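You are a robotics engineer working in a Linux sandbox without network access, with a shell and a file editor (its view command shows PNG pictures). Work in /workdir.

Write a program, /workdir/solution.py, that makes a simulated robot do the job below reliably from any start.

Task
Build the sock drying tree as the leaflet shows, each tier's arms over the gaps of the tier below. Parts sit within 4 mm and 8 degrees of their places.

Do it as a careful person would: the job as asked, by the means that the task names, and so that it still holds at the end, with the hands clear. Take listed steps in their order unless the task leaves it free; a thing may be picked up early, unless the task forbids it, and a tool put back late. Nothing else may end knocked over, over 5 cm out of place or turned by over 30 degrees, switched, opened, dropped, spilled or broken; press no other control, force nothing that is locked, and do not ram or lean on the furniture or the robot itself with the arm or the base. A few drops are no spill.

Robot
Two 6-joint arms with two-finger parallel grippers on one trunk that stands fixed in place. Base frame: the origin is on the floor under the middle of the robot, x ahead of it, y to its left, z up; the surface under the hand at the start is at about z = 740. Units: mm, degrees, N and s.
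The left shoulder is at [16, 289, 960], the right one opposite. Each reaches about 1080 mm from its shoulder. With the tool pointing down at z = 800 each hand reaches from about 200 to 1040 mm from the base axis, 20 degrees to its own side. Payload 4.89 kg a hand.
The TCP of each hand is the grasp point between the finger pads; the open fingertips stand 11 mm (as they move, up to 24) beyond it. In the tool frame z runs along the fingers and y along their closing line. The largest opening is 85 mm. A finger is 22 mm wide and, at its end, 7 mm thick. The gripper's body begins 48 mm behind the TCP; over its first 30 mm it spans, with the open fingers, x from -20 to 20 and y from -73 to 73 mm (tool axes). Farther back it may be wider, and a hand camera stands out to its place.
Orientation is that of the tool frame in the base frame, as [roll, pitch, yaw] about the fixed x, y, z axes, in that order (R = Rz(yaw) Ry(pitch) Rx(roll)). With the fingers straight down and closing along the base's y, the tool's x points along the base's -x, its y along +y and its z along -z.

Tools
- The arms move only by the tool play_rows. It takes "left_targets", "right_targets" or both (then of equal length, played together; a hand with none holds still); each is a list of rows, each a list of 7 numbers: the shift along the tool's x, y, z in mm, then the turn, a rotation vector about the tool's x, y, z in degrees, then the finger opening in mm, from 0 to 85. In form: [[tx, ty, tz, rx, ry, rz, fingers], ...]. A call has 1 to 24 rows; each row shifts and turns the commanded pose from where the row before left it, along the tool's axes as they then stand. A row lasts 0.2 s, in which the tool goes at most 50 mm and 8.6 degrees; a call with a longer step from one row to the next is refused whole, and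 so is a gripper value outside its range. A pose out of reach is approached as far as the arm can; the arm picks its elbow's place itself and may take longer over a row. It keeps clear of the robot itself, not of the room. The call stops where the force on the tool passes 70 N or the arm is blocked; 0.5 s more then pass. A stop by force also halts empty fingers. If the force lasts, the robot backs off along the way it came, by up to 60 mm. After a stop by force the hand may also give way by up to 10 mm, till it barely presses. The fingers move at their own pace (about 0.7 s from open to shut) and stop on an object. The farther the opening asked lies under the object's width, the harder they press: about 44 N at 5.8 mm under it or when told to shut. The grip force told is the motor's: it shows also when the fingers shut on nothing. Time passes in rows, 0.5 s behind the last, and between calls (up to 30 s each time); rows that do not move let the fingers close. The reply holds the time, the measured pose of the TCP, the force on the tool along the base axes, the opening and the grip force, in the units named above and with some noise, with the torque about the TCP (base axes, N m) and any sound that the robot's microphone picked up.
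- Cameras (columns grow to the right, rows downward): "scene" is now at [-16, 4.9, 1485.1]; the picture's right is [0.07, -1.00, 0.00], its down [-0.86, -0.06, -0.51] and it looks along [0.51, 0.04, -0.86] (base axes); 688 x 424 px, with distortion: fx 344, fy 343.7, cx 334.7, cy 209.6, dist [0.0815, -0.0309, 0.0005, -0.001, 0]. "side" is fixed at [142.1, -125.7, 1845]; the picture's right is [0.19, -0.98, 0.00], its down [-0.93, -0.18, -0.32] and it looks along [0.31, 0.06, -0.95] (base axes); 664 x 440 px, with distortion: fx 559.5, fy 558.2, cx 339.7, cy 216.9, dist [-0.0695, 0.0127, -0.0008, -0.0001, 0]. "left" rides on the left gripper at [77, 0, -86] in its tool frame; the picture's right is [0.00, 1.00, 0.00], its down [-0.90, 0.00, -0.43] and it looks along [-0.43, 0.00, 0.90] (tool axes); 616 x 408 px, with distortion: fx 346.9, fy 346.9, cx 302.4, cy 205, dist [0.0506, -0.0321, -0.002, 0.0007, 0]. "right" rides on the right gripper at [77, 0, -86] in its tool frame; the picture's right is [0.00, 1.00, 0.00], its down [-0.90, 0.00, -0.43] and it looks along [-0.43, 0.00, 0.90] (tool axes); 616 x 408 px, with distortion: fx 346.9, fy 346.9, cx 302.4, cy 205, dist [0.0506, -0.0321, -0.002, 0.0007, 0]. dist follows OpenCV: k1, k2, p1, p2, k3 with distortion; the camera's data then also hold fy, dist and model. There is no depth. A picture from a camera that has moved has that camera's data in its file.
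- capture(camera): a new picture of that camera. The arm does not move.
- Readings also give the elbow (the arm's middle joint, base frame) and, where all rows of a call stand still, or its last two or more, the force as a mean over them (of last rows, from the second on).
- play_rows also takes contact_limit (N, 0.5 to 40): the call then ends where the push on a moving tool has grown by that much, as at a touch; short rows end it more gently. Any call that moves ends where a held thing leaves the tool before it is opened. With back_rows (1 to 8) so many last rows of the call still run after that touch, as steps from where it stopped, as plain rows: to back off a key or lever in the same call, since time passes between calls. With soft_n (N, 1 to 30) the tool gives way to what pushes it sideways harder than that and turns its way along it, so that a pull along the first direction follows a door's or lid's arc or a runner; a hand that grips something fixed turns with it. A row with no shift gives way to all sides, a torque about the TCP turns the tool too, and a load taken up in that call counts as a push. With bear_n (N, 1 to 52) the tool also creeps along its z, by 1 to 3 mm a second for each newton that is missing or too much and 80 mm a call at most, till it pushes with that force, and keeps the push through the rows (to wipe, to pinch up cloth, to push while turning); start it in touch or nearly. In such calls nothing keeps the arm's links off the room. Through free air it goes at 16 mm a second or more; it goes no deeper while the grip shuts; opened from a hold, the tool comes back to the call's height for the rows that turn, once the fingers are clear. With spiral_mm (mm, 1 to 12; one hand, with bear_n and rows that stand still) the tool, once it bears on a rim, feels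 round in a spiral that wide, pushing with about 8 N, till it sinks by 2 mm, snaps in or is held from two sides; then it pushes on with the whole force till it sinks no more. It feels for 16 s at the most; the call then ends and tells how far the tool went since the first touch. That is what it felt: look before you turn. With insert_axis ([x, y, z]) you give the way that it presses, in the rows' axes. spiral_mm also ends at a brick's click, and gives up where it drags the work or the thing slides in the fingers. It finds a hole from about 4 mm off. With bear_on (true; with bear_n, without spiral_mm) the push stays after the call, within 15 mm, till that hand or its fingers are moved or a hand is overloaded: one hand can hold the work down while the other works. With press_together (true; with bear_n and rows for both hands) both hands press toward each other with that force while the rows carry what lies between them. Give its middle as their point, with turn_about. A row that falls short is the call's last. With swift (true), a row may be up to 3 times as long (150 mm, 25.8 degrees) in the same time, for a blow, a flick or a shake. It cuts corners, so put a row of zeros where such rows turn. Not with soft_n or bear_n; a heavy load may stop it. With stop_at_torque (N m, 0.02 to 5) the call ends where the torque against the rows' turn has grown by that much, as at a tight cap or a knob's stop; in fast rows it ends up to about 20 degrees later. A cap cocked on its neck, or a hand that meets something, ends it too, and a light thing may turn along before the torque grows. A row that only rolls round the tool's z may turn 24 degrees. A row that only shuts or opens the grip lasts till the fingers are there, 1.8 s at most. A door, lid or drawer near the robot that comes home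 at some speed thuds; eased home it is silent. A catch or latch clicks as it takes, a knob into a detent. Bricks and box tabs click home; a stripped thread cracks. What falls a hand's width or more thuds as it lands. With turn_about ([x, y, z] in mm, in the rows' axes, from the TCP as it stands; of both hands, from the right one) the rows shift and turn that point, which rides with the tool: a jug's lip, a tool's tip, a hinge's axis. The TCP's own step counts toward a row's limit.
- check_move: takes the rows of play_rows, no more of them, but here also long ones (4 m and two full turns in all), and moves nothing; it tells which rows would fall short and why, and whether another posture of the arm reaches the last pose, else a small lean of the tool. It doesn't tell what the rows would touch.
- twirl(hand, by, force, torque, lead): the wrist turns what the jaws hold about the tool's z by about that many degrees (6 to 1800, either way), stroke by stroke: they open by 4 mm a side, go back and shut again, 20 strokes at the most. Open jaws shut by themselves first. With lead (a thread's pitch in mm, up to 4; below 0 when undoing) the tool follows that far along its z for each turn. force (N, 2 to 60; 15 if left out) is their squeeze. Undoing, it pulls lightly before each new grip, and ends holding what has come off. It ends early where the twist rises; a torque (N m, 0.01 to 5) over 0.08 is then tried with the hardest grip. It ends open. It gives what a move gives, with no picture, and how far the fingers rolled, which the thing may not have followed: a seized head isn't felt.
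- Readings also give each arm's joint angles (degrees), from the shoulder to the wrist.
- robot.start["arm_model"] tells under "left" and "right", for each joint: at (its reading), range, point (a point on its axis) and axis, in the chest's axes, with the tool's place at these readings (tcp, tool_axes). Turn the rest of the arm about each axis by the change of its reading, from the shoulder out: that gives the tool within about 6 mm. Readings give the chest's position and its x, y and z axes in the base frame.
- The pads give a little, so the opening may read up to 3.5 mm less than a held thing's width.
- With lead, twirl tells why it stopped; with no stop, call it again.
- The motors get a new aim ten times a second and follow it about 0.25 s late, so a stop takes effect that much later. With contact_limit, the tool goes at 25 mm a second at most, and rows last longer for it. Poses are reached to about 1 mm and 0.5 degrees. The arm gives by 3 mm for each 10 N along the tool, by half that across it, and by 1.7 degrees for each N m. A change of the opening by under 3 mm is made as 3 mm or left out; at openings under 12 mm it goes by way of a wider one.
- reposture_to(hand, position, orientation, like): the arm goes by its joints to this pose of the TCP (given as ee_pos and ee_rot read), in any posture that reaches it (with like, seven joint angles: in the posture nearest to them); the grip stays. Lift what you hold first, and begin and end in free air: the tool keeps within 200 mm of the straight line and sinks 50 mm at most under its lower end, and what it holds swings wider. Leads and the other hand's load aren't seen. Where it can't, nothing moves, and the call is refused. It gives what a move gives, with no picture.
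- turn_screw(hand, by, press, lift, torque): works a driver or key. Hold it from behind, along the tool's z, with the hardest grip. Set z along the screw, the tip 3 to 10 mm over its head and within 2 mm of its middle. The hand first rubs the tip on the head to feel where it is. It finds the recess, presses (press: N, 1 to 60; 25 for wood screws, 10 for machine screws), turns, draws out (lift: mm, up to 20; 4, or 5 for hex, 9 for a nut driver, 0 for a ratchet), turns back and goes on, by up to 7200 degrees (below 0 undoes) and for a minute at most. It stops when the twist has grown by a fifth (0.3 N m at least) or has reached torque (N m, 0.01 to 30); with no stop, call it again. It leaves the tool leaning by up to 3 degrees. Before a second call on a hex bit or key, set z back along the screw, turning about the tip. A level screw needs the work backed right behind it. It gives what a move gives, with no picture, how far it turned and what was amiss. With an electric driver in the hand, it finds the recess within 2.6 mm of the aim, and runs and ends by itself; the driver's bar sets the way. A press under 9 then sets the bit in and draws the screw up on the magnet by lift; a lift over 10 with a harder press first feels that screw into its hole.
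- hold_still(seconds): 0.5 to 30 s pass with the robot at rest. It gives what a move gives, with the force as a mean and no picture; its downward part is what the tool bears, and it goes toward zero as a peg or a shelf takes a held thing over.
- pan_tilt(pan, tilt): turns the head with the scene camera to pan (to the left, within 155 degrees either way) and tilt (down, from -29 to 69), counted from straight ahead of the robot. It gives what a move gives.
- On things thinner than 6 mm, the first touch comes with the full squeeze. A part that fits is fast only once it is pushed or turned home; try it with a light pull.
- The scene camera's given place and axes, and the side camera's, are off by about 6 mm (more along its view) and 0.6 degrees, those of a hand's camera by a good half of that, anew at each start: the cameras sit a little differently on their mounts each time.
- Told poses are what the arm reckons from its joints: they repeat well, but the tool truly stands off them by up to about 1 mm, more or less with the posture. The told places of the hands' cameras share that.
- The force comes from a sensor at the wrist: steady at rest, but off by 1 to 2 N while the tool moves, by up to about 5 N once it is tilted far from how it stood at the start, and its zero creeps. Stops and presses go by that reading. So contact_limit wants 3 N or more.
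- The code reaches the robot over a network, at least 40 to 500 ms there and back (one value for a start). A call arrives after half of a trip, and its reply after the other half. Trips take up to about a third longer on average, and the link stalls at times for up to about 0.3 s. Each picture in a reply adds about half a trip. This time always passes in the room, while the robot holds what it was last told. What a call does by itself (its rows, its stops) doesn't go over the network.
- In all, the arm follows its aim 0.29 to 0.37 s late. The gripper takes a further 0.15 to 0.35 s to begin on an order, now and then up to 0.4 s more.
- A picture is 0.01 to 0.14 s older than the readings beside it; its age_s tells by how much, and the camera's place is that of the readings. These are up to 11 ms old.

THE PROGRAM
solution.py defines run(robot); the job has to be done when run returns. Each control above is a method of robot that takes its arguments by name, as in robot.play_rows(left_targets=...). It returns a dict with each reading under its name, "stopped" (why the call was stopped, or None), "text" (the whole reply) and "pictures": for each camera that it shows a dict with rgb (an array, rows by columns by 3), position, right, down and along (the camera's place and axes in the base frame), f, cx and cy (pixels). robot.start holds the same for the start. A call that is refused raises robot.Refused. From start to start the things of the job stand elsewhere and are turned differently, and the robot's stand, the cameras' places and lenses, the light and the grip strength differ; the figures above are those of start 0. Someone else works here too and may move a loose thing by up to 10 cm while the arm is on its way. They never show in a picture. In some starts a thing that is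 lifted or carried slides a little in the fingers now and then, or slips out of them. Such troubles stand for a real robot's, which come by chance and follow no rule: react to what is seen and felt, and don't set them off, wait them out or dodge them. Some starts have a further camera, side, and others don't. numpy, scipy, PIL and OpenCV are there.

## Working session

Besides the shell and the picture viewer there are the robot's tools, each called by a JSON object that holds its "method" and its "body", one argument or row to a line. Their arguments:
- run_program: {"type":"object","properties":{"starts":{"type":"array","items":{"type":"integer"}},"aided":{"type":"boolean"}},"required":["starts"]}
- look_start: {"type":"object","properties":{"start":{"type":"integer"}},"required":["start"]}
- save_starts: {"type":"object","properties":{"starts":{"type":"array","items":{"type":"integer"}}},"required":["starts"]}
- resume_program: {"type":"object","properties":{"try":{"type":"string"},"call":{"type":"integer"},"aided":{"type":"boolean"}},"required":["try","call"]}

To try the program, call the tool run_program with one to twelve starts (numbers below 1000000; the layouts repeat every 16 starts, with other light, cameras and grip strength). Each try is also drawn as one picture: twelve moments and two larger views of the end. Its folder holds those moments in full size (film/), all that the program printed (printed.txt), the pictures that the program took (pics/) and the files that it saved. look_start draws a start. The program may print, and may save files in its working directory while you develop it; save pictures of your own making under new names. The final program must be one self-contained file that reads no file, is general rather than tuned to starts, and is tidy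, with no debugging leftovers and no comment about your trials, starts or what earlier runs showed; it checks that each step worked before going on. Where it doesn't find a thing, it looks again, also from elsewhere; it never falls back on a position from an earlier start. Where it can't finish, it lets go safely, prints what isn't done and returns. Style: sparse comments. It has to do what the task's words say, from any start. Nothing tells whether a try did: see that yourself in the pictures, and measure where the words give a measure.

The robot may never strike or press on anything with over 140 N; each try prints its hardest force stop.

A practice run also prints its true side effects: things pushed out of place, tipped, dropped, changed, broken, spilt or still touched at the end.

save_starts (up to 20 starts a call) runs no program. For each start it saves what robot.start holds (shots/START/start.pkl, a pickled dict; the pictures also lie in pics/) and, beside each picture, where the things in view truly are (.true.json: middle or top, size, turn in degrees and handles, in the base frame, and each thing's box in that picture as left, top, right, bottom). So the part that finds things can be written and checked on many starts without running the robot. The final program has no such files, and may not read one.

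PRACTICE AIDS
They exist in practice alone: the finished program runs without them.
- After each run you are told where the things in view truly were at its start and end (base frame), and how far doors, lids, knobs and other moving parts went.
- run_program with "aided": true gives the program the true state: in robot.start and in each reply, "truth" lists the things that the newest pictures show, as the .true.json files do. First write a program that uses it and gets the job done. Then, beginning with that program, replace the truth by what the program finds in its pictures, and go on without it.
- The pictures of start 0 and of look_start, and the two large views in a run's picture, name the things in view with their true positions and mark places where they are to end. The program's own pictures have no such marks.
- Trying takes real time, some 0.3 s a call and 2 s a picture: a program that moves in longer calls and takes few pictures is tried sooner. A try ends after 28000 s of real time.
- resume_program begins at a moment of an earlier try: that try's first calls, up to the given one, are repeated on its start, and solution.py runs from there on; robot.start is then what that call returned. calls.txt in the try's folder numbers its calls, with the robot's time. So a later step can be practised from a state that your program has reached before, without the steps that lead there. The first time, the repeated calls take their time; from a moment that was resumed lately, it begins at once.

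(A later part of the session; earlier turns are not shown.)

{"method": "run_program", "body": {
  "starts": [78,79,80,81,82,83,84,85,86,87,88,89]
}}

```text
start 78: the program ran to its end; ended at 777 s after 365 calls; force stops 0; side effects: none; picture: runs/037_start78/film.png
truly, at the start (base frame, mm): drying tree foot middle [486.0, 84.0, 758.0], turned 63.0 degrees; tree stem middle [540.0, 332.0, 784.0], turned -76.0 degrees; wooden arm middle [325.0, -217.0, 762.0], turned -179.0 degrees; wooden arm middle [358.0, -217.0, 762.0], turned 1.0 degrees; wooden arm middle [390.0, -216.0, 762.0], turned 1.0 degrees; tree stem middle [449.0, 424.0, 784.0], turned -36.0 degrees; wooden arm middle [422.0, -216.0, 762.0], turned 1.0 degrees; wooden arm middle [454.0, -215.0, 762.0], turned 1.0 degrees; wooden arm middle [485.0, -215.0, 762.0], turned -179.0 degrees; tree stem middle [357.0, 320.0, 784.0], turned -106.0 degrees; wooden arm middle [518.0, -214.0, 762.0], turned 1.0 degrees; wooden arm middle [550.0, -213.0, 762.0], turned 1.0 degrees; wooden arm middle [581.0, -213.0, 762.0], turned -179.0 degrees; wooden finial middle [336.0, 437.0, 767.0], turned -86.0 degrees; grey dowel tray middle [454.0, -217.0, 751.0], turned -89.0 degrees; drying tree leaflet middle [774.0, 4.0, 873.0], turned -93.0 degrees
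truly, at the end (base frame, mm): drying tree foot middle [486.0, 84.0, 758.0], turned 63.0 degrees; tree stem middle [491.0, 77.0, 917.0], turned -56.0 degrees; wooden arm middle [524.0, 29.0, 955.0], turned 151.0 degrees; wooden arm middle [418.0, 79.0, 955.0], turned -12.0 degrees; wooden arm middle [515.0, 146.0, 955.0], turned -99.0 degrees; tree stem middle [483.0, 77.0, 857.0], turned -115.0 degrees; wooden arm middle [457.0, 23.0, 895.0], turned 81.0 degrees; wooden arm middle [448.0, 140.0, 895.0], turned -72.0 degrees; wooden arm middle [554.0, 90.0, 895.0], turned -159.0 degrees; tree stem middle [491.0, 77.0, 797.0], turned -56.0 degrees; wooden arm middle [524.0, 27.0, 835.0], turned 140.0 degrees; wooden arm middle [418.0, 80.0, 835.0], turned -13.0 degrees; wooden arm middle [516.0, 145.0, 835.0], turned -100.0 degrees; wooden finial middle [486.0, 84.0, 966.0], turned -85.0 degrees; grey stem tray middle [446.0, 379.0, 751.0], turned -86.0 degrees; grey dowel tray middle [444.0, -217.0, 751.0], turned -89.0 degrees
The tree is built.

start 79: the program ran to its end; ended at 871 s after 358 calls; force stops 0; side effects: none; picture: runs/037_start79/film.png
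truly, at the start (base frame, mm): drying tree foot middle [603.0, 46.0, 758.0], turned -49.0 degrees; tree stem middle [752.0, 319.0, 784.0], turned -76.0 degrees; wooden arm middle [529.0, -288.0, 762.0], turned -177.0 degrees; wooden arm middle [562.0, -287.0, 762.0], turned 3.0 degrees; wooden arm middle [594.0, -285.0, 762.0], turned 3.0 degrees; tree stem middle [660.0, 410.0, 784.0], turned -36.0 degrees; wooden arm middle [626.0, -283.0, 762.0], turned 3.0 degrees; wooden arm middle [658.0, -282.0, 762.0], turned 3.0 degrees; wooden arm middle [688.0, -280.0, 762.0], turned -177.0 degrees; tree stem middle [568.0, 306.0, 784.0], turned -106.0 degrees; wooden arm middle [722.0, -278.0, 762.0], turned 3.0 degrees; wooden arm middle [753.0, -277.0, 762.0], turned 3.0 degrees; wooden arm middle [784.0, -275.0, 762.0], turned -177.0 degrees; wooden finial middle [547.0, 422.0, 767.0], turned -86.0 degrees; grey dowel tray middle [657.0, -284.0, 751.0], turned -87.0 degrees; grey stem tray middle [657.0, 365.0, 751.0], turned -86.0 degrees
truly, at the end (base frame, mm): drying tree foot middle [603.0, 46.0, 758.0], turned -49.0 degrees; tree stem middle [600.0, 38.0, 917.0], turned -110.0 degrees; wooden arm middle [580.0, -18.0, 955.0], turned 87.0 degrees; wooden arm middle [559.0, 98.0, 955.0], turned -66.0 degrees; wooden arm middle [670.0, 58.0, 955.0], turned 174.0 degrees; tree stem middle [608.0, 40.0, 857.0], turned -50.0 degrees; wooden arm middle [647.0, -6.0, 895.0], turned 114.0 degrees; wooden arm middle [536.0, 34.0, 895.0], turned -6.0 degrees; wooden arm middle [626.0, 110.0, 895.0], turned -126.0 degrees; tree stem middle [600.0, 38.0, 797.0], turned -109.0 degrees; wooden arm middle [581.0, -18.0, 835.0], turned 54.0 degrees; wooden arm middle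 [559.0, 98.0, 835.0], turned -66.0 degrees; wooden arm middle [670.0, 59.0, 835.0], turned -153.0 degrees; wooden finial middle [603.0, 46.0, 966.0], turned -84.0 degrees; grey stem tray middle [657.0, 365.0, 751.0], turned -86.0 degrees; grey dowel tray middle [664.0, -283.0, 751.0], turned -87.0 degrees
The tree is built.

start 80: the program ran to its end; ended at 801 s after 392 calls; force stops 0; side effects: none; picture: runs/037_start80/film.png
truly, at the start (base frame, mm): drying tree foot middle [413.0, 3.0, 758.0], turned 89.0 degrees; tree stem middle [481.0, 235.0, 784.0], turned -76.0 degrees; wooden arm middle [275.0, -251.0, 762.0], turned 177.0 degrees; wooden arm middle [308.0, -253.0, 762.0], turned -3.0 degrees; wooden arm middle [340.0, -254.0, 762.0], turned -3.0 degrees; tree stem middle [390.0, 327.0, 784.0], turned -36.0 degrees; wooden arm middle [372.0, -256.0, 762.0], turned -3.0 degrees; wooden arm middle [404.0, -257.0, 762.0], turned -3.0 degrees; wooden arm middle [434.0, -259.0, 762.0], turned 177.0 degrees; tree stem middle [298.0, 223.0, 784.0], turned -106.0 degrees; wooden arm middle [467.0, -261.0, 762.0], turned -3.0 degrees; wooden arm middle [499.0, -262.0, 762.0], turned -3.0 degrees; wooden arm middle [530.0, -264.0, 762.0], turned 177.0 degrees; wooden finial middle [278.0, 340.0, 767.0], turned -86.0 degrees; drying tree leaflet middle [768.0, 17.0, 873.0], turned -90.0 degrees; grey stem tray middle [387.0, 282.0, 751.0], turned -86.0 degrees
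truly, at the end (base frame, mm): drying tree foot middle [413.0, 3.0, 758.0], turned 89.0 degrees; tree stem middle [413.0, -5.0, 857.0], turned -92.0 degrees; wooden arm middle [470.0, -34.0, 955.0], turned -168.0 degrees; wooden arm middle [352.0, -28.0, 955.0], turned 43.0 degrees; wooden arm middle [417.0, 71.0, 955.0], turned -110.0 degrees; tree stem middle [413.0, 11.0, 797.0], turned 88.0 degrees; wooden arm middle [411.0, -65.0, 895.0], turned 71.0 degrees; wooden arm middle [356.0, 39.0, 895.0], turned -49.0 degrees; wooden arm middle [473.0, 35.0, 895.0], turned -169.0 degrees; tree stem middle [406.0, -1.0, 917.0], turned -153.0 degrees; wooden arm middle [416.0, 71.0, 835.0], turned -109.0 degrees; wooden arm middle [470.0, -34.0, 835.0], turned 131.0 degrees; wooden arm middle [353.0, -29.0, 835.0], turned 44.0 degrees; wooden finial middle [413.0, 3.0, 966.0], turned -60.0 degrees; grey dowel tray middle [409.0, -259.0, 751.0], turned -93.0 degrees; grey stem tray middle [387.0, 282.0, 751.0], turned -86.0 degrees
Setback: the stem slipped out.
The tree is built.

start 81: the program ran to its end; ended at 921 s after 435 calls; force stops 0; side effects: none; picture: runs/037_start81/film.png
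truly, at the start (base frame, mm): drying tree foot middle [344.0, -7.0, 758.0], turned 82.0 degrees; tree stem middle [513.0, 278.0, 784.0], turned -80.0 degrees; wooden arm middle [284.0, -336.0, 762.0], turned -171.0 degrees; wooden arm middle [316.0, -331.0, 762.0], turned 9.0 degrees; wooden arm middle [348.0, -326.0, 762.0], turned 9.0 degrees; tree stem middle [427.0, 376.0, 784.0], turned -40.0 degrees; wooden arm middle [380.0, -321.0, 762.0], turned 9.0 degrees; wooden arm middle [411.0, -315.0, 762.0], turned 9.0 degrees; wooden arm middle [442.0, -310.0, 762.0], turned -171.0 degrees; tree stem middle [328.0, 277.0, 784.0], turned -110.0 degrees; wooden arm middle [474.0, -305.0, 762.0], turned 9.0 degrees; wooden arm middle [506.0, -300.0, 762.0], turned 9.0 degrees; wooden arm middle [536.0, -295.0, 762.0], turned -171.0 degrees; wooden finial middle [315.0, 395.0, 767.0], turned -90.0 degrees; drying tree leaflet middle [788.0, 30.0, 873.0], turned -108.0 degrees; grey dowel tray middle [411.0, -317.0, 751.0], turned -81.0 degrees
truly, at the end (base frame, mm): drying tree foot middle [344.0, -6.0, 758.0], turned 82.0 degrees; tree stem middle [343.0, -15.0, 857.0], turned -98.0 degrees; wooden arm middle [281.0, -30.0, 956.0], turned 50.0 degrees; wooden arm middle [281.0, -32.0, 835.0], turned 6.0 degrees; wooden arm middle [356.0, 60.0, 955.0], turned -116.0 degrees; tree stem middle [345.0, 1.0, 797.0], turned 82.0 degrees; wooden arm middle [397.0, -50.0, 955.0], turned 124.0 degrees; wooden arm middle [335.0, -74.0, 895.0], turned 66.0 degrees; wooden arm middle [291.0, 35.0, 895.0], turned -54.0 degrees; tree stem middle [337.0, -9.0, 917.0], turned -160.0 degrees; wooden arm middle [407.0, 19.0, 895.0], turned -174.0 degrees; wooden arm middle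 [354.0, 61.0, 835.0], turned -114.0 degrees; wooden arm middle [398.0, -49.0, 835.0], turned 126.0 degrees; wooden finial middle [345.0, -6.0, 966.0], turned -90.0 degrees; grey stem tray middle [421.0, 331.0, 751.0], turned -90.0 degrees; grey dowel tray middle [417.0, -316.0, 751.0], turned -81.0 degrees
Setback: the stem slipped out.
The tree is built.

start 82: the program ran to its end; ended at 826 s after 360 calls; force stops 0; side effects: none; picture: runs/037_start82/film.png
truly, at the start (base frame, mm): drying tree foot middle [536.0, -4.0, 758.0], turned -146.0 degrees; tree stem middle [610.0, 242.0, 784.0], turned -77.0 degrees; wooden arm middle [377.0, -323.0, 762.0], turned -173.0 degrees; wooden arm middle [410.0, -319.0, 762.0], turned 7.0 degrees; wooden arm middle [441.0, -315.0, 762.0], turned 7.0 degrees; tree stem middle [520.0, 335.0, 784.0], turned -37.0 degrees; wooden arm middle [473.0, -311.0, 762.0], turned 7.0 degrees; wooden arm middle [505.0, -307.0, 762.0], turned 7.0 degrees; wooden arm middle [536.0, -303.0, 762.0], turned -173.0 degrees; tree stem middle [426.0, 232.0, 784.0], turned -107.0 degrees; wooden arm middle [568.0, -299.0, 762.0], turned 7.0 degrees; wooden arm middle [600.0, -295.0, 762.0], turned 7.0 degrees; wooden arm middle [631.0, -291.0, 762.0], turned -173.0 degrees; wooden finial middle [407.0, 349.0, 767.0], turned -87.0 degrees; grey stem tray middle [516.0, 290.0, 751.0], turned -87.0 degrees; drying tree leaflet middle [854.0, 56.0, 873.0], turned -109.0 degrees
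truly, at the end (base frame, mm): drying tree foot middle [536.0, -4.0, 758.0], turned -146.0 degrees; tree stem middle [537.0, -12.0, 917.0], turned -85.0 degrees; wooden arm middle [542.0, -71.0, 955.0], turned 111.0 degrees; wooden arm middle [475.0, 25.0, 955.0], turned -9.0 degrees; wooden arm middle [592.0, 35.0, 955.0], turned -129.0 degrees; tree stem middle [544.0, -7.0, 857.0], turned -26.0 degrees; wooden arm middle [597.0, -33.0, 895.0], turned 171.0 degrees; wooden arm middle [480.0, -42.0, 895.0], turned 51.0 degrees; wooden arm middle [531.0, 64.0, 895.0], turned -69.0 degrees; tree stem middle [537.0, -12.0, 797.0], turned -85.0 degrees; wooden arm middle [542.0, -72.0, 835.0], turned 111.0 degrees; wooden arm middle [475.0, 25.0, 835.0], turned -9.0 degrees; wooden arm middle [592.0, 35.0, 835.0], turned -129.0 degrees; wooden finial middle [536.0, -4.0, 966.0], turned -84.0 degrees; grey dowel tray middle [497.0, -310.0, 751.0], turned -83.0 degrees; grey stem tray middle [516.0, 290.0, 751.0], turned -87.0 degrees
The tree is built.

start 83: the program ran to its end; ended at 801 s after 355 calls; force stops 0; side effects: none; picture: runs/037_start83/film.png
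truly, at the start (base frame, mm): drying tree foot middle [439.0, 4.0, 758.0], turned -13.0 degrees; tree stem middle [532.0, 284.0, 784.0], turned -80.0 degrees; wooden arm middle [333.0, -248.0, 762.0], turned -180.0 degrees; wooden arm middle [367.0, -248.0, 762.0], turned 0.0 degrees; wooden arm middle [399.0, -248.0, 762.0], turned 0.0 degrees; tree stem middle [447.0, 381.0, 784.0], turned -40.0 degrees; wooden arm middle [431.0, -248.0, 762.0], turned 0.0 degrees; wooden arm middle [463.0, -248.0, 762.0], turned 0.0 degrees; wooden arm middle [493.0, -248.0, 762.0], turned -180.0 degrees; tree stem middle [348.0, 284.0, 784.0], turned -110.0 degrees; wooden arm middle [527.0, -248.0, 762.0], turned 0.0 degrees; wooden arm middle [559.0, -248.0, 762.0], turned 0.0 degrees; wooden arm middle [589.0, -248.0, 762.0], turned -180.0 degrees; wooden finial middle [335.0, 401.0, 767.0], turned -90.0 degrees; grey dowel tray middle [462.0, -250.0, 751.0], turned -90.0 degrees; drying tree leaflet middle [826.0, -17.0, 873.0], turned -90.0 degrees
truly, at the end (base frame, mm): drying tree foot middle [439.0, 4.0, 758.0], turned -13.0 degrees; tree stem middle [441.0, -4.0, 917.0], turned -74.0 degrees; wooden arm middle [458.0, -61.0, 955.0], turned 130.0 degrees; wooden arm middle [373.0, 21.0, 955.0], turned -1.0 degrees; wooden arm middle [486.0, 53.0, 955.0], turned -118.0 degrees; tree stem middle [447.0, 2.0, 857.0], turned -15.0 degrees; wooden arm middle [505.0, -13.0, 895.0], turned -178.0 degrees; wooden arm middle [391.0, -44.0, 895.0], turned 62.0 degrees; wooden arm middle [421.0, 70.0, 895.0], turned -58.0 degrees; tree stem middle [441.0, -4.0, 797.0], turned -74.0 degrees; wooden arm middle [457.0, -61.0, 835.0], turned 122.0 degrees; wooden arm middle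 [373.0, 21.0, 835.0], turned -31.0 degrees; wooden arm middle [487.0, 53.0, 835.0], turned -118.0 degrees; wooden finial middle [439.0, 4.0, 966.0], turned -96.0 degrees; grey stem tray middle [440.0, 337.0, 751.0], turned -90.0 degrees; grey dowel tray middle [461.0, -250.0, 751.0], turned -90.0 degrees
The tree is built.

start 84: the program ran to its end; ended at 886 s after 359 calls; force stops 0; side effects: none; picture: runs/037_start84/film.png
truly, at the start (base frame, mm): drying tree foot middle [526.0, -23.0, 758.0], turned -20.0 degrees; tree stem middle [596.0, 222.0, 784.0], turned -86.0 degrees; wooden arm middle [375.0, -314.0, 762.0], turned -176.0 degrees; wooden arm middle [408.0, -312.0, 762.0], turned 4.0 degrees; wooden arm middle [440.0, -310.0, 762.0], turned 4.0 degrees; tree stem middle [520.0, 328.0, 784.0], turned -46.0 degrees; wooden arm middle [472.0, -308.0, 762.0], turned 4.0 degrees; wooden arm middle [504.0, -306.0, 762.0], turned 4.0 degrees; wooden arm middle [535.0, -304.0, 762.0], turned -176.0 degrees; tree stem middle [412.0, 241.0, 784.0], turned -116.0 degrees; wooden arm middle [568.0, -302.0, 762.0], turned 4.0 degrees; wooden arm middle [600.0, -300.0, 762.0], turned 4.0 degrees; wooden arm middle [630.0, -298.0, 762.0], turned -176.0 degrees; wooden finial middle [412.0, 359.0, 767.0], turned -96.0 degrees; grey dowel tray middle [503.0, -308.0, 751.0], turned -86.0 degrees; grey stem tray middle [510.0, 284.0, 751.0], turned -96.0 degrees
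truly, at the end (base frame, mm): drying tree foot middle [526.0, -23.0, 758.0], turned -20.0 degrees; tree stem middle [528.0, -31.0, 917.0], turned -80.0 degrees; wooden arm middle [538.0, -90.0, 955.0], turned 117.0 degrees; wooden arm middle [463.0, 0.0, 955.0], turned -37.0 degrees; wooden arm middle [579.0, 21.0, 955.0], turned -157.0 degrees; tree stem middle [534.0, -26.0, 857.0], turned -20.0 degrees; wooden arm middle [590.0, -46.0, 895.0], turned 144.0 degrees; wooden arm middle [475.0, -67.0, 895.0], turned 24.0 degrees; wooden arm middle [514.0, 43.0, 895.0], turned -87.0 degrees; tree stem middle [528.0, -31.0, 797.0], turned -80.0 degrees; wooden arm middle [538.0, -90.0, 835.0], turned 83.0 degrees; wooden arm middle [463.0, 0.0, 835.0], turned -37.0 degrees; wooden arm middle [579.0, 20.0, 835.0], turned -124.0 degrees; wooden finial middle [527.0, -23.0, 966.0], turned -99.0 degrees; grey dowel tray middle [509.0, -307.0, 751.0], turned -87.0 degrees; grey stem tray middle [510.0, 284.0, 751.0], turned -96.0 degrees
The tree is built.

start 85: the program ran to its end; ended at 903 s after 375 calls; force stops 0; side effects: none; picture: runs/037_start85/film.png
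truly, at the start (base frame, mm): drying tree foot middle [493.0, -57.0, 758.0], turned 75.0 degrees; tree stem middle [530.0, 209.0, 784.0], turned -76.0 degrees; wooden arm middle [331.0, -390.0, 762.0], turned -175.0 degrees; wooden arm middle [364.0, -387.0, 762.0], turned 5.0 degrees; wooden arm middle [395.0, -385.0, 762.0], turned 5.0 degrees; tree stem middle [438.0, 301.0, 784.0], turned -36.0 degrees; wooden arm middle [427.0, -382.0, 762.0], turned 5.0 degrees; wooden arm middle [459.0, -379.0, 762.0], turned 5.0 degrees; wooden arm middle [490.0, -376.0, 762.0], turned -175.0 degrees; tree stem middle [346.0, 198.0, 784.0], turned -106.0 degrees; wooden arm middle [523.0, -373.0, 762.0], turned 5.0 degrees; wooden arm middle [555.0, -370.0, 762.0], turned 5.0 degrees; wooden arm middle [586.0, -368.0, 762.0], turned -175.0 degrees; wooden finial middle [326.0, 314.0, 767.0], turned -86.0 degrees; drying tree leaflet middle [838.0, -14.0, 873.0], turned -108.0 degrees; grey dowel tray middle [459.0, -381.0, 751.0], turned -85.0 degrees
truly, at the end (base frame, mm): drying tree foot middle [493.0, -57.0, 758.0], turned 75.0 degrees; tree stem middle [499.0, -62.0, 917.0], turned -46.0 degrees; wooden arm middle [541.0, -105.0, 955.0], turned 151.0 degrees; wooden arm middle [427.0, -73.0, 955.0], turned -2.0 degrees; wooden arm middle [512.0, 9.0, 955.0], turned -122.0 degrees; tree stem middle [501.0, -54.0, 857.0], turned 14.0 degrees; wooden arm middle [559.0, -39.0, 895.0], turned 178.0 degrees; wooden arm middle [475.0, -122.0, 895.0], turned 58.0 degrees; wooden arm middle [446.0, -8.0, 895.0], turned -59.0 degrees; tree stem middle [499.0, -62.0, 797.0], turned -45.0 degrees; wooden arm middle [541.0, -105.0, 835.0], turned 118.0 degrees; wooden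 arm middle [428.0, -74.0, 835.0], turned -30.0 degrees; wooden arm middle [511.0, 9.0, 835.0], turned -89.0 degrees; wooden finial middle [493.0, -56.0, 966.0], turned -55.0 degrees; grey dowel tray middle [465.0, -380.0, 751.0], turned -85.0 degrees; grey stem tray middle [435.0, 256.0, 751.0], turned -86.0 degrees
The tree is built.

start 86: the program ran to its end; ended at 726 s after 348 calls; force stops 0; side effects: none; picture: runs/037_start86/film.png
truly, at the start (base frame, mm): drying tree foot middle [447.0, 66.0, 758.0], turned 109.0 degrees; tree stem middle [528.0, 363.0, 784.0], turned -78.0 degrees; wooden arm middle [337.0, -256.0, 762.0], turned -176.0 degrees; wooden arm middle [370.0, -253.0, 762.0], turned 4.0 degrees; wooden arm middle [402.0, -251.0, 762.0], turned 4.0 degrees; tree stem middle [439.0, 458.0, 784.0], turned -38.0 degrees; wooden arm middle [434.0, -248.0, 762.0], turned 4.0 degrees; wooden arm middle [466.0, -246.0, 762.0], turned 4.0 degrees; wooden arm middle [497.0, -243.0, 762.0], turned -176.0 degrees; tree stem middle [343.0, 356.0, 784.0], turned -108.0 degrees; wooden arm middle [530.0, -241.0, 762.0], turned 4.0 degrees; wooden arm middle [562.0, -238.0, 762.0], turned 4.0 degrees; wooden arm middle [592.0, -236.0, 762.0], turned -176.0 degrees; wooden finial middle [327.0, 474.0, 767.0], turned -88.0 degrees; grey dowel tray middle [465.0, -248.0, 751.0], turned -86.0 degrees; grey stem tray middle [434.0, 413.0, 751.0], turned -88.0 degrees
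truly, at the end (base frame, mm): drying tree foot middle [447.0, 66.0, 758.0], turned 109.0 degrees; tree stem middle [454.0, 64.0, 917.0], turned -12.0 degrees; wooden arm middle [513.0, 51.0, 955.0], turned -176.0 degrees; wooden arm middle [401.0, 16.0, 955.0], turned 31.0 degrees; wooden arm middle [426.0, 131.0, 955.0], turned -89.0 degrees; tree stem middle [449.0, 58.0, 857.0], turned -71.0 degrees; wooden arm middle [468.0, 2.0, 895.0], turned 92.0 degrees; wooden arm middle [380.0, 79.0, 895.0], turned -28.0 degrees; wooden arm middle [491.0, 117.0, 895.0], turned -148.0 degrees; tree stem middle [441.0, 60.0, 797.0], turned -131.0 degrees; wooden arm middle [402.0, 15.0, 835.0], turned 32.0 degrees; wooden arm middle [425.0, 130.0, 835.0], turned -88.0 degrees; wooden arm middle [513.0, 52.0, 835.0], turned -175.0 degrees; wooden finial middle [446.0, 66.0, 966.0], turned -89.0 degrees; grey dowel tray middle [468.0, -248.0, 751.0], turned -86.0 degrees; grey stem tray middle [434.0, 412.0, 751.0], turned -88.0 degrees
The tree is built.

start 87: the program ran to its end; ended at 820 s after 354 calls; force stops 0; side effects: none; picture: runs/037_start87/film.png
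truly, at the start (base frame, mm): drying tree foot middle [482.0, 46.0, 758.0], turned -94.0 degrees; tree stem middle [560.0, 310.0, 784.0], turned -73.0 degrees; wooden arm middle [333.0, -251.0, 762.0], turned -170.0 degrees; wooden arm middle [366.0, -245.0, 762.0], turned 10.0 degrees; wooden arm middle [397.0, -239.0, 762.0], turned 10.0 degrees; tree stem middle [463.0, 396.0, 784.0], turned -33.0 degrees; wooden arm middle [429.0, -234.0, 762.0], turned 10.0 degrees; wooden arm middle [460.0, -228.0, 762.0], turned 10.0 degrees; wooden arm middle [491.0, -222.0, 762.0], turned -170.0 degrees; tree stem middle [377.0, 287.0, 784.0], turned -103.0 degrees; wooden arm middle [523.0, -216.0, 762.0], turned 10.0 degrees; wooden arm middle [555.0, -211.0, 762.0], turned 10.0 degrees; wooden arm middle [585.0, -205.0, 762.0], turned -170.0 degrees; wooden finial middle [350.0, 403.0, 767.0], turned -83.0 degrees; grey dowel tray middle [460.0, -230.0, 751.0], turned -80.0 degrees; grey stem tray middle [463.0, 351.0, 751.0], turned -83.0 degrees
truly, at the end (base frame, mm): drying tree foot middle [482.0, 46.0, 758.0], turned -94.0 degrees; tree stem middle [488.0, 42.0, 917.0], turned -32.0 degrees; wooden arm middle [539.0, 9.0, 955.0], turned 164.0 degrees; wooden arm middle [421.0, 15.0, 955.0], turned -10.0 degrees; wooden arm middle [484.0, 114.0, 955.0], turned -109.0 degrees; tree stem middle [489.0, 50.0, 857.0], turned 28.0 degrees; wooden arm middle [542.0, 77.0, 895.0], turned -169.0 degrees; wooden arm middle [479.0, -22.0, 895.0], turned 71.0 degrees; wooden arm middle [424.0, 82.0, 895.0], turned -44.0 degrees; tree stem middle [488.0, 41.0, 797.0], turned -34.0 degrees; wooden arm middle [538.0, 8.0, 835.0], turned 130.0 degrees; wooden arm middle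 [421.0, 16.0, 835.0], turned -2.0 degrees; wooden arm middle [486.0, 114.0, 835.0], turned -77.0 degrees; wooden finial middle [482.0, 46.0, 966.0], turned -87.0 degrees; grey stem tray middle [463.0, 351.0, 751.0], turned -83.0 degrees; grey dowel tray middle [466.0, -229.0, 751.0], turned -80.0 degrees
The tree is built.

start 88: the program ran to its end; ended at 792 s after 366 calls; force stops 0; side effects: none; picture: runs/037_start88/film.png
truly, at the start (base frame, mm): drying tree foot middle [385.0, 19.0, 758.0], turned -21.0 degrees; tree stem middle [496.0, 241.0, 784.0], turned -88.0 degrees; wooden arm middle [289.0, -272.0, 762.0], turned -180.0 degrees; wooden arm middle [322.0, -272.0, 762.0], turned 0.0 degrees; wooden arm middle [354.0, -272.0, 762.0], turned 0.0 degrees; tree stem middle [425.0, 349.0, 784.0], turned -48.0 degrees; wooden arm middle [386.0, -272.0, 762.0], turned 0.0 degrees; wooden arm middle [418.0, -271.0, 762.0], turned 0.0 degrees; wooden arm middle [449.0, -271.0, 762.0], turned -180.0 degrees; tree stem middle [313.0, 266.0, 784.0], turned -118.0 degrees; wooden arm middle [482.0, -271.0, 762.0], turned 0.0 degrees; wooden arm middle [514.0, -271.0, 762.0], turned 0.0 degrees; wooden arm middle [545.0, -271.0, 762.0], turned -180.0 degrees; wooden finial middle [317.0, 384.0, 767.0], turned -98.0 degrees; drying tree leaflet middle [771.0, 11.0, 873.0], turned -78.0 degrees; grey dowel tray middle [418.0, -273.0, 751.0], turned -90.0 degrees
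truly, at the end (base frame, mm): drying tree foot middle [385.0, 19.0, 758.0], turned -21.0 degrees; tree stem middle [387.0, 12.0, 917.0], turned -79.0 degrees; wooden arm middle [398.0, -47.0, 955.0], turned 146.0 degrees; wooden arm middle [321.0, 42.0, 955.0], turned -13.0 degrees; wooden arm middle [436.0, 64.0, 955.0], turned -123.0 degrees; tree stem middle [393.0, 17.0, 857.0], turned -20.0 degrees; wooden arm middle [449.0, -3.0, 895.0], turned 177.0 degrees; wooden arm middle [333.0, -24.0, 895.0], turned 57.0 degrees; wooden arm middle [373.0, 86.0, 895.0], turned -63.0 degrees; tree stem middle [386.0, 11.0, 797.0], turned -81.0 degrees; wooden arm middle [396.0, -47.0, 835.0], turned 116.0 degrees; wooden arm middle [322.0, 44.0, 835.0], turned -4.0 degrees; wooden arm middle [438.0, 63.0, 835.0], turned -124.0 degrees; wooden finial middle [385.0, 20.0, 966.0], turned -100.0 degrees; grey stem tray middle [413.0, 306.0, 751.0], turned -98.0 degrees; grey dowel tray middle [417.0, -273.0, 751.0], turned -90.0 degrees
The tree is built.

start 89: the program ran to its end; ended at 921 s after 383 calls; force stops 0; side effects: none; picture: runs/037_start89/film.png
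truly, at the start (base frame, mm): drying tree foot middle [505.0, 52.0, 758.0], turned 70.0 degrees; tree stem middle [528.0, 266.0, 784.0], turned -82.0 degrees; wooden arm middle [330.0, -251.0, 762.0], turned -172.0 degrees; wooden arm middle [363.0, -246.0, 762.0], turned 8.0 degrees; wooden arm middle [394.0, -242.0, 762.0], turned 8.0 degrees; tree stem middle [447.0, 367.0, 784.0], turned -42.0 degrees; wooden arm middle [426.0, -237.0, 762.0], turned 8.0 degrees; wooden arm middle [458.0, -233.0, 762.0], turned 8.0 degrees; wooden arm middle [488.0, -228.0, 762.0], turned -172.0 degrees; tree stem middle [344.0, 274.0, 784.0], turned -112.0 degrees; wooden arm middle [521.0, -224.0, 762.0], turned 8.0 degrees; wooden arm middle [553.0, -219.0, 762.0], turned 8.0 degrees; wooden arm middle [584.0, -215.0, 762.0], turned -172.0 degrees; wooden finial middle [337.0, 392.0, 767.0], turned -92.0 degrees; drying tree leaflet middle [816.0, 4.0, 873.0], turned -99.0 degrees; grey stem tray middle [439.0, 323.0, 751.0], turned -92.0 degrees
truly, at the end (base frame, mm): drying tree foot middle [505.0, 52.0, 758.0], turned 70.0 degrees; tree stem middle [507.0, 60.0, 917.0], turned 69.0 degrees; wooden arm middle [548.0, 0.0, 955.0], turned 146.0 degrees; wooden arm middle [438.0, 41.0, 955.0], turned -7.0 degrees; wooden arm middle [528.0, 116.0, 955.0], turned -127.0 degrees; tree stem middle [502.0, 44.0, 857.0], turned -110.0 degrees; wooden arm middle [481.0, -12.0, 895.0], turned 53.0 degrees; wooden arm middle [461.0, 104.0, 895.0], turned -67.0 degrees; wooden arm middle [572.0, 64.0, 895.0], turned 173.0 degrees; tree stem middle [510.0, 45.0, 797.0], turned -50.0 degrees; wooden arm middle [529.0, 115.0, 835.0], turned -127.0 degrees; wooden arm middle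 [548.0, -1.0, 835.0], turned 113.0 degrees; wooden arm middle [438.0, 40.0, 835.0], turned 26.0 degrees; wooden finial middle [505.0, 52.0, 966.0], turned -90.0 degrees; grey stem tray middle [439.0, 323.0, 751.0], turned -92.0 degrees; grey dowel tray middle [459.0, -234.0, 751.0], turned -82.0 degrees
Setback: the stem slipped out.
The tree is built.
```

```bash
cd /workdir; cmp solution.py dev/final_037.py && echo same; wc -l solution.py; grep -nE "open\(|pickle|truth|imwrite|np\.load|np\.save" solution.py | head; ls runs | grep '^037'; for s in 80 81 89; do echo "== $s"; cat runs/037_start$s/printed.txt | tail -25; done
```

```text
same
1565 solution.py
037_start78
037_start79
037_start80
037_start81
037_start82
037_start83
037_start84
037_start85
037_start86
037_start87
037_start88
037_start89
== 80
Setback: the stem slipped out.
The tree is built.
== 81
Setback: the stem slipped out.
The tree is built.
== 89
Setback: the stem slipped out.
The tree is built.
```

View /workdir/runs/037_start81/film.png

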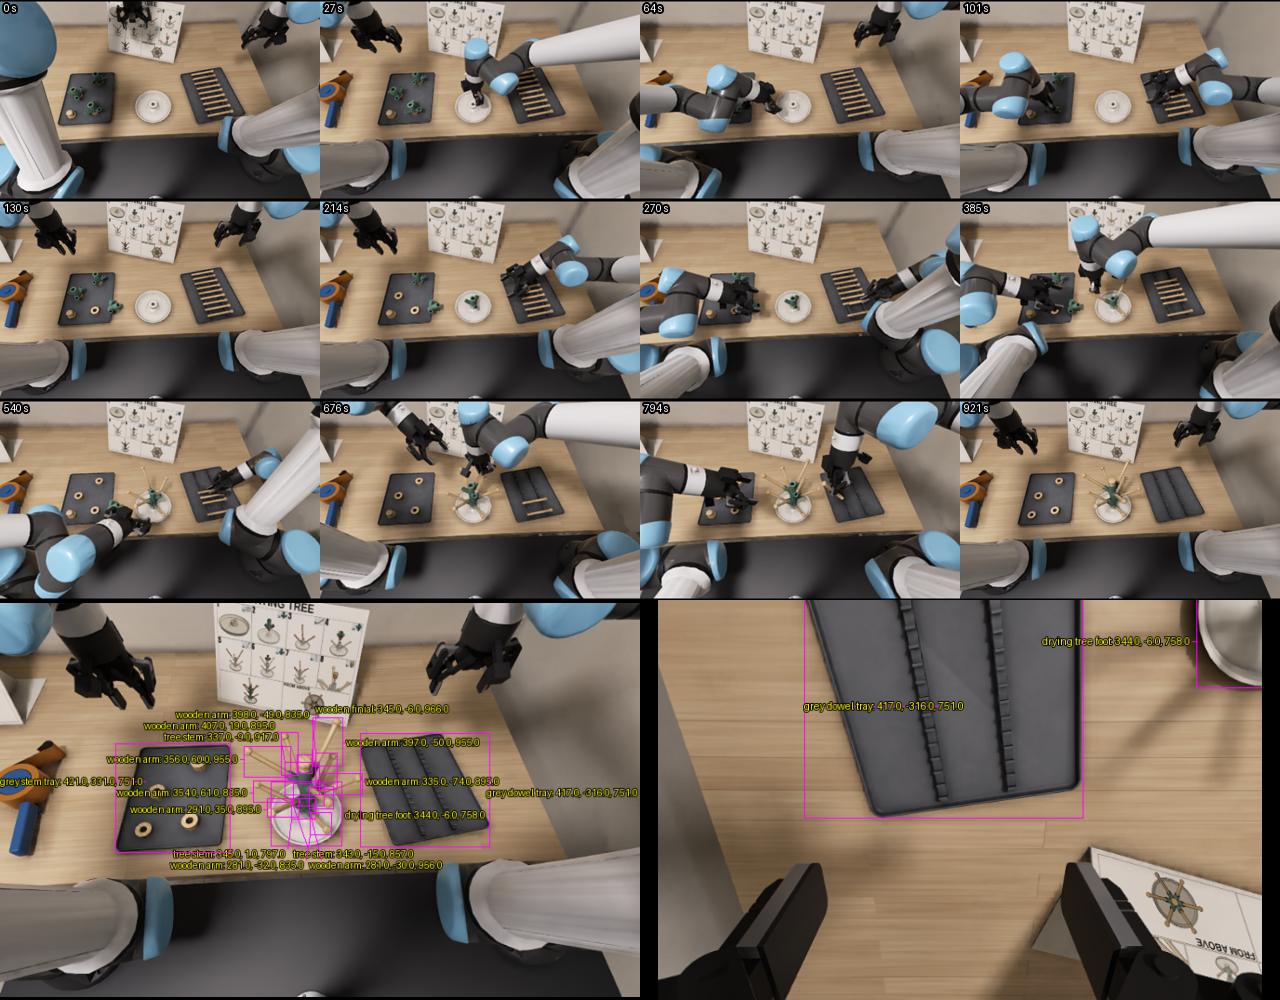

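View /workdir/runs/037_start80/film.png

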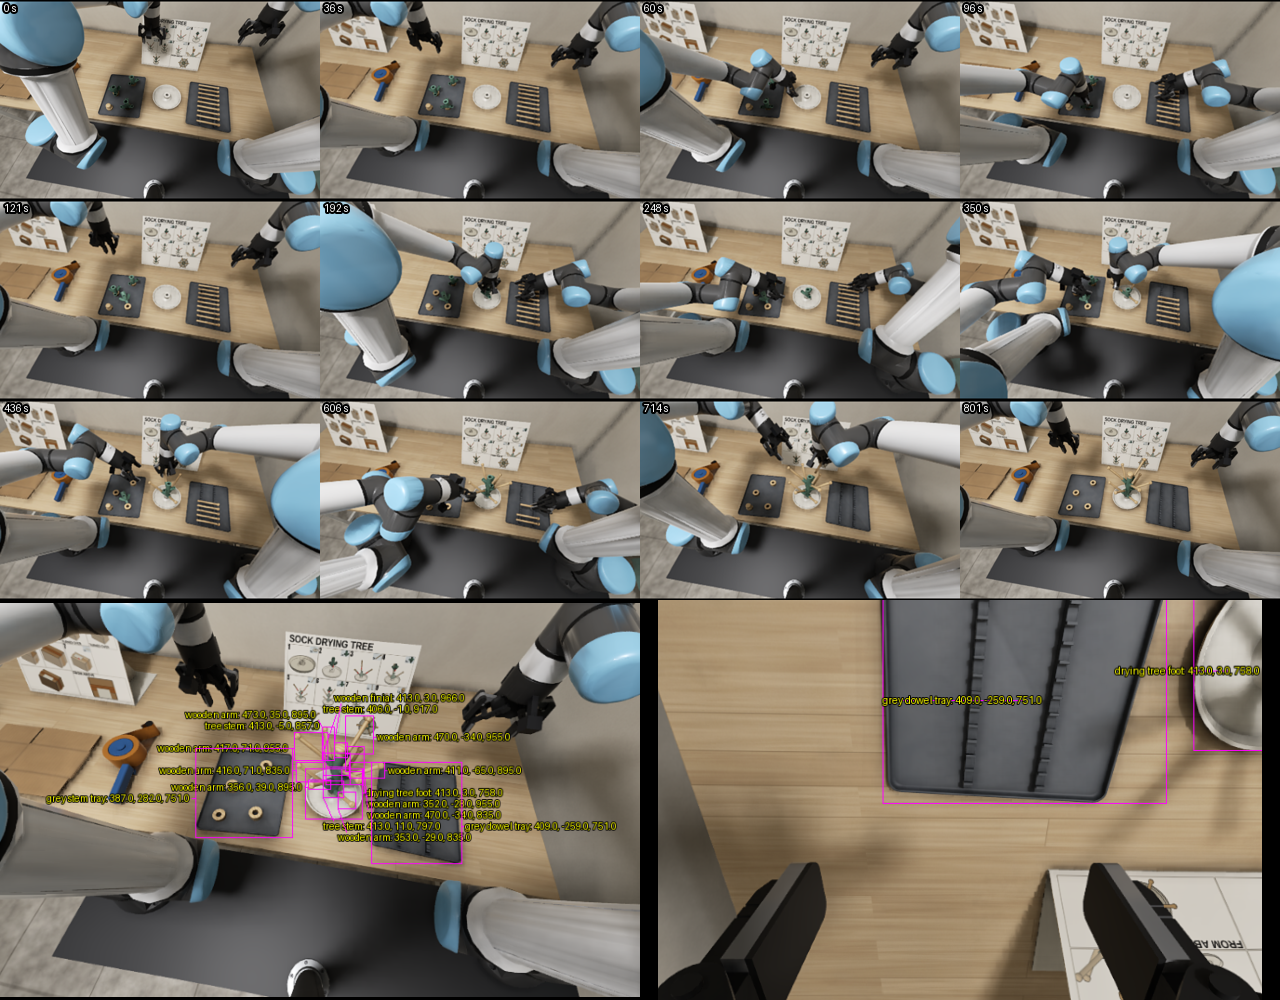

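View /workdir/runs/037_start89/film.png

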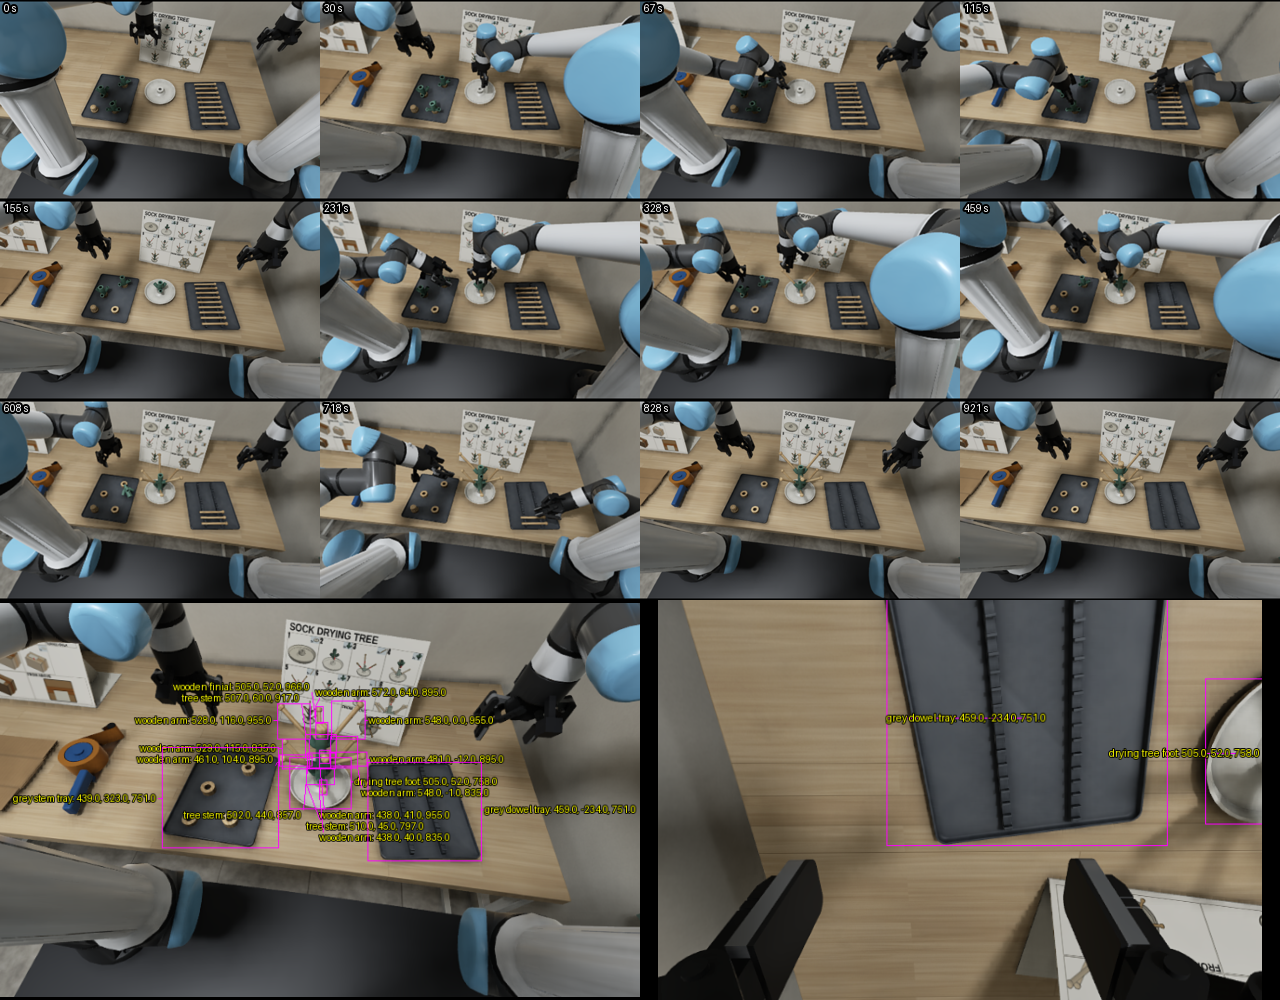

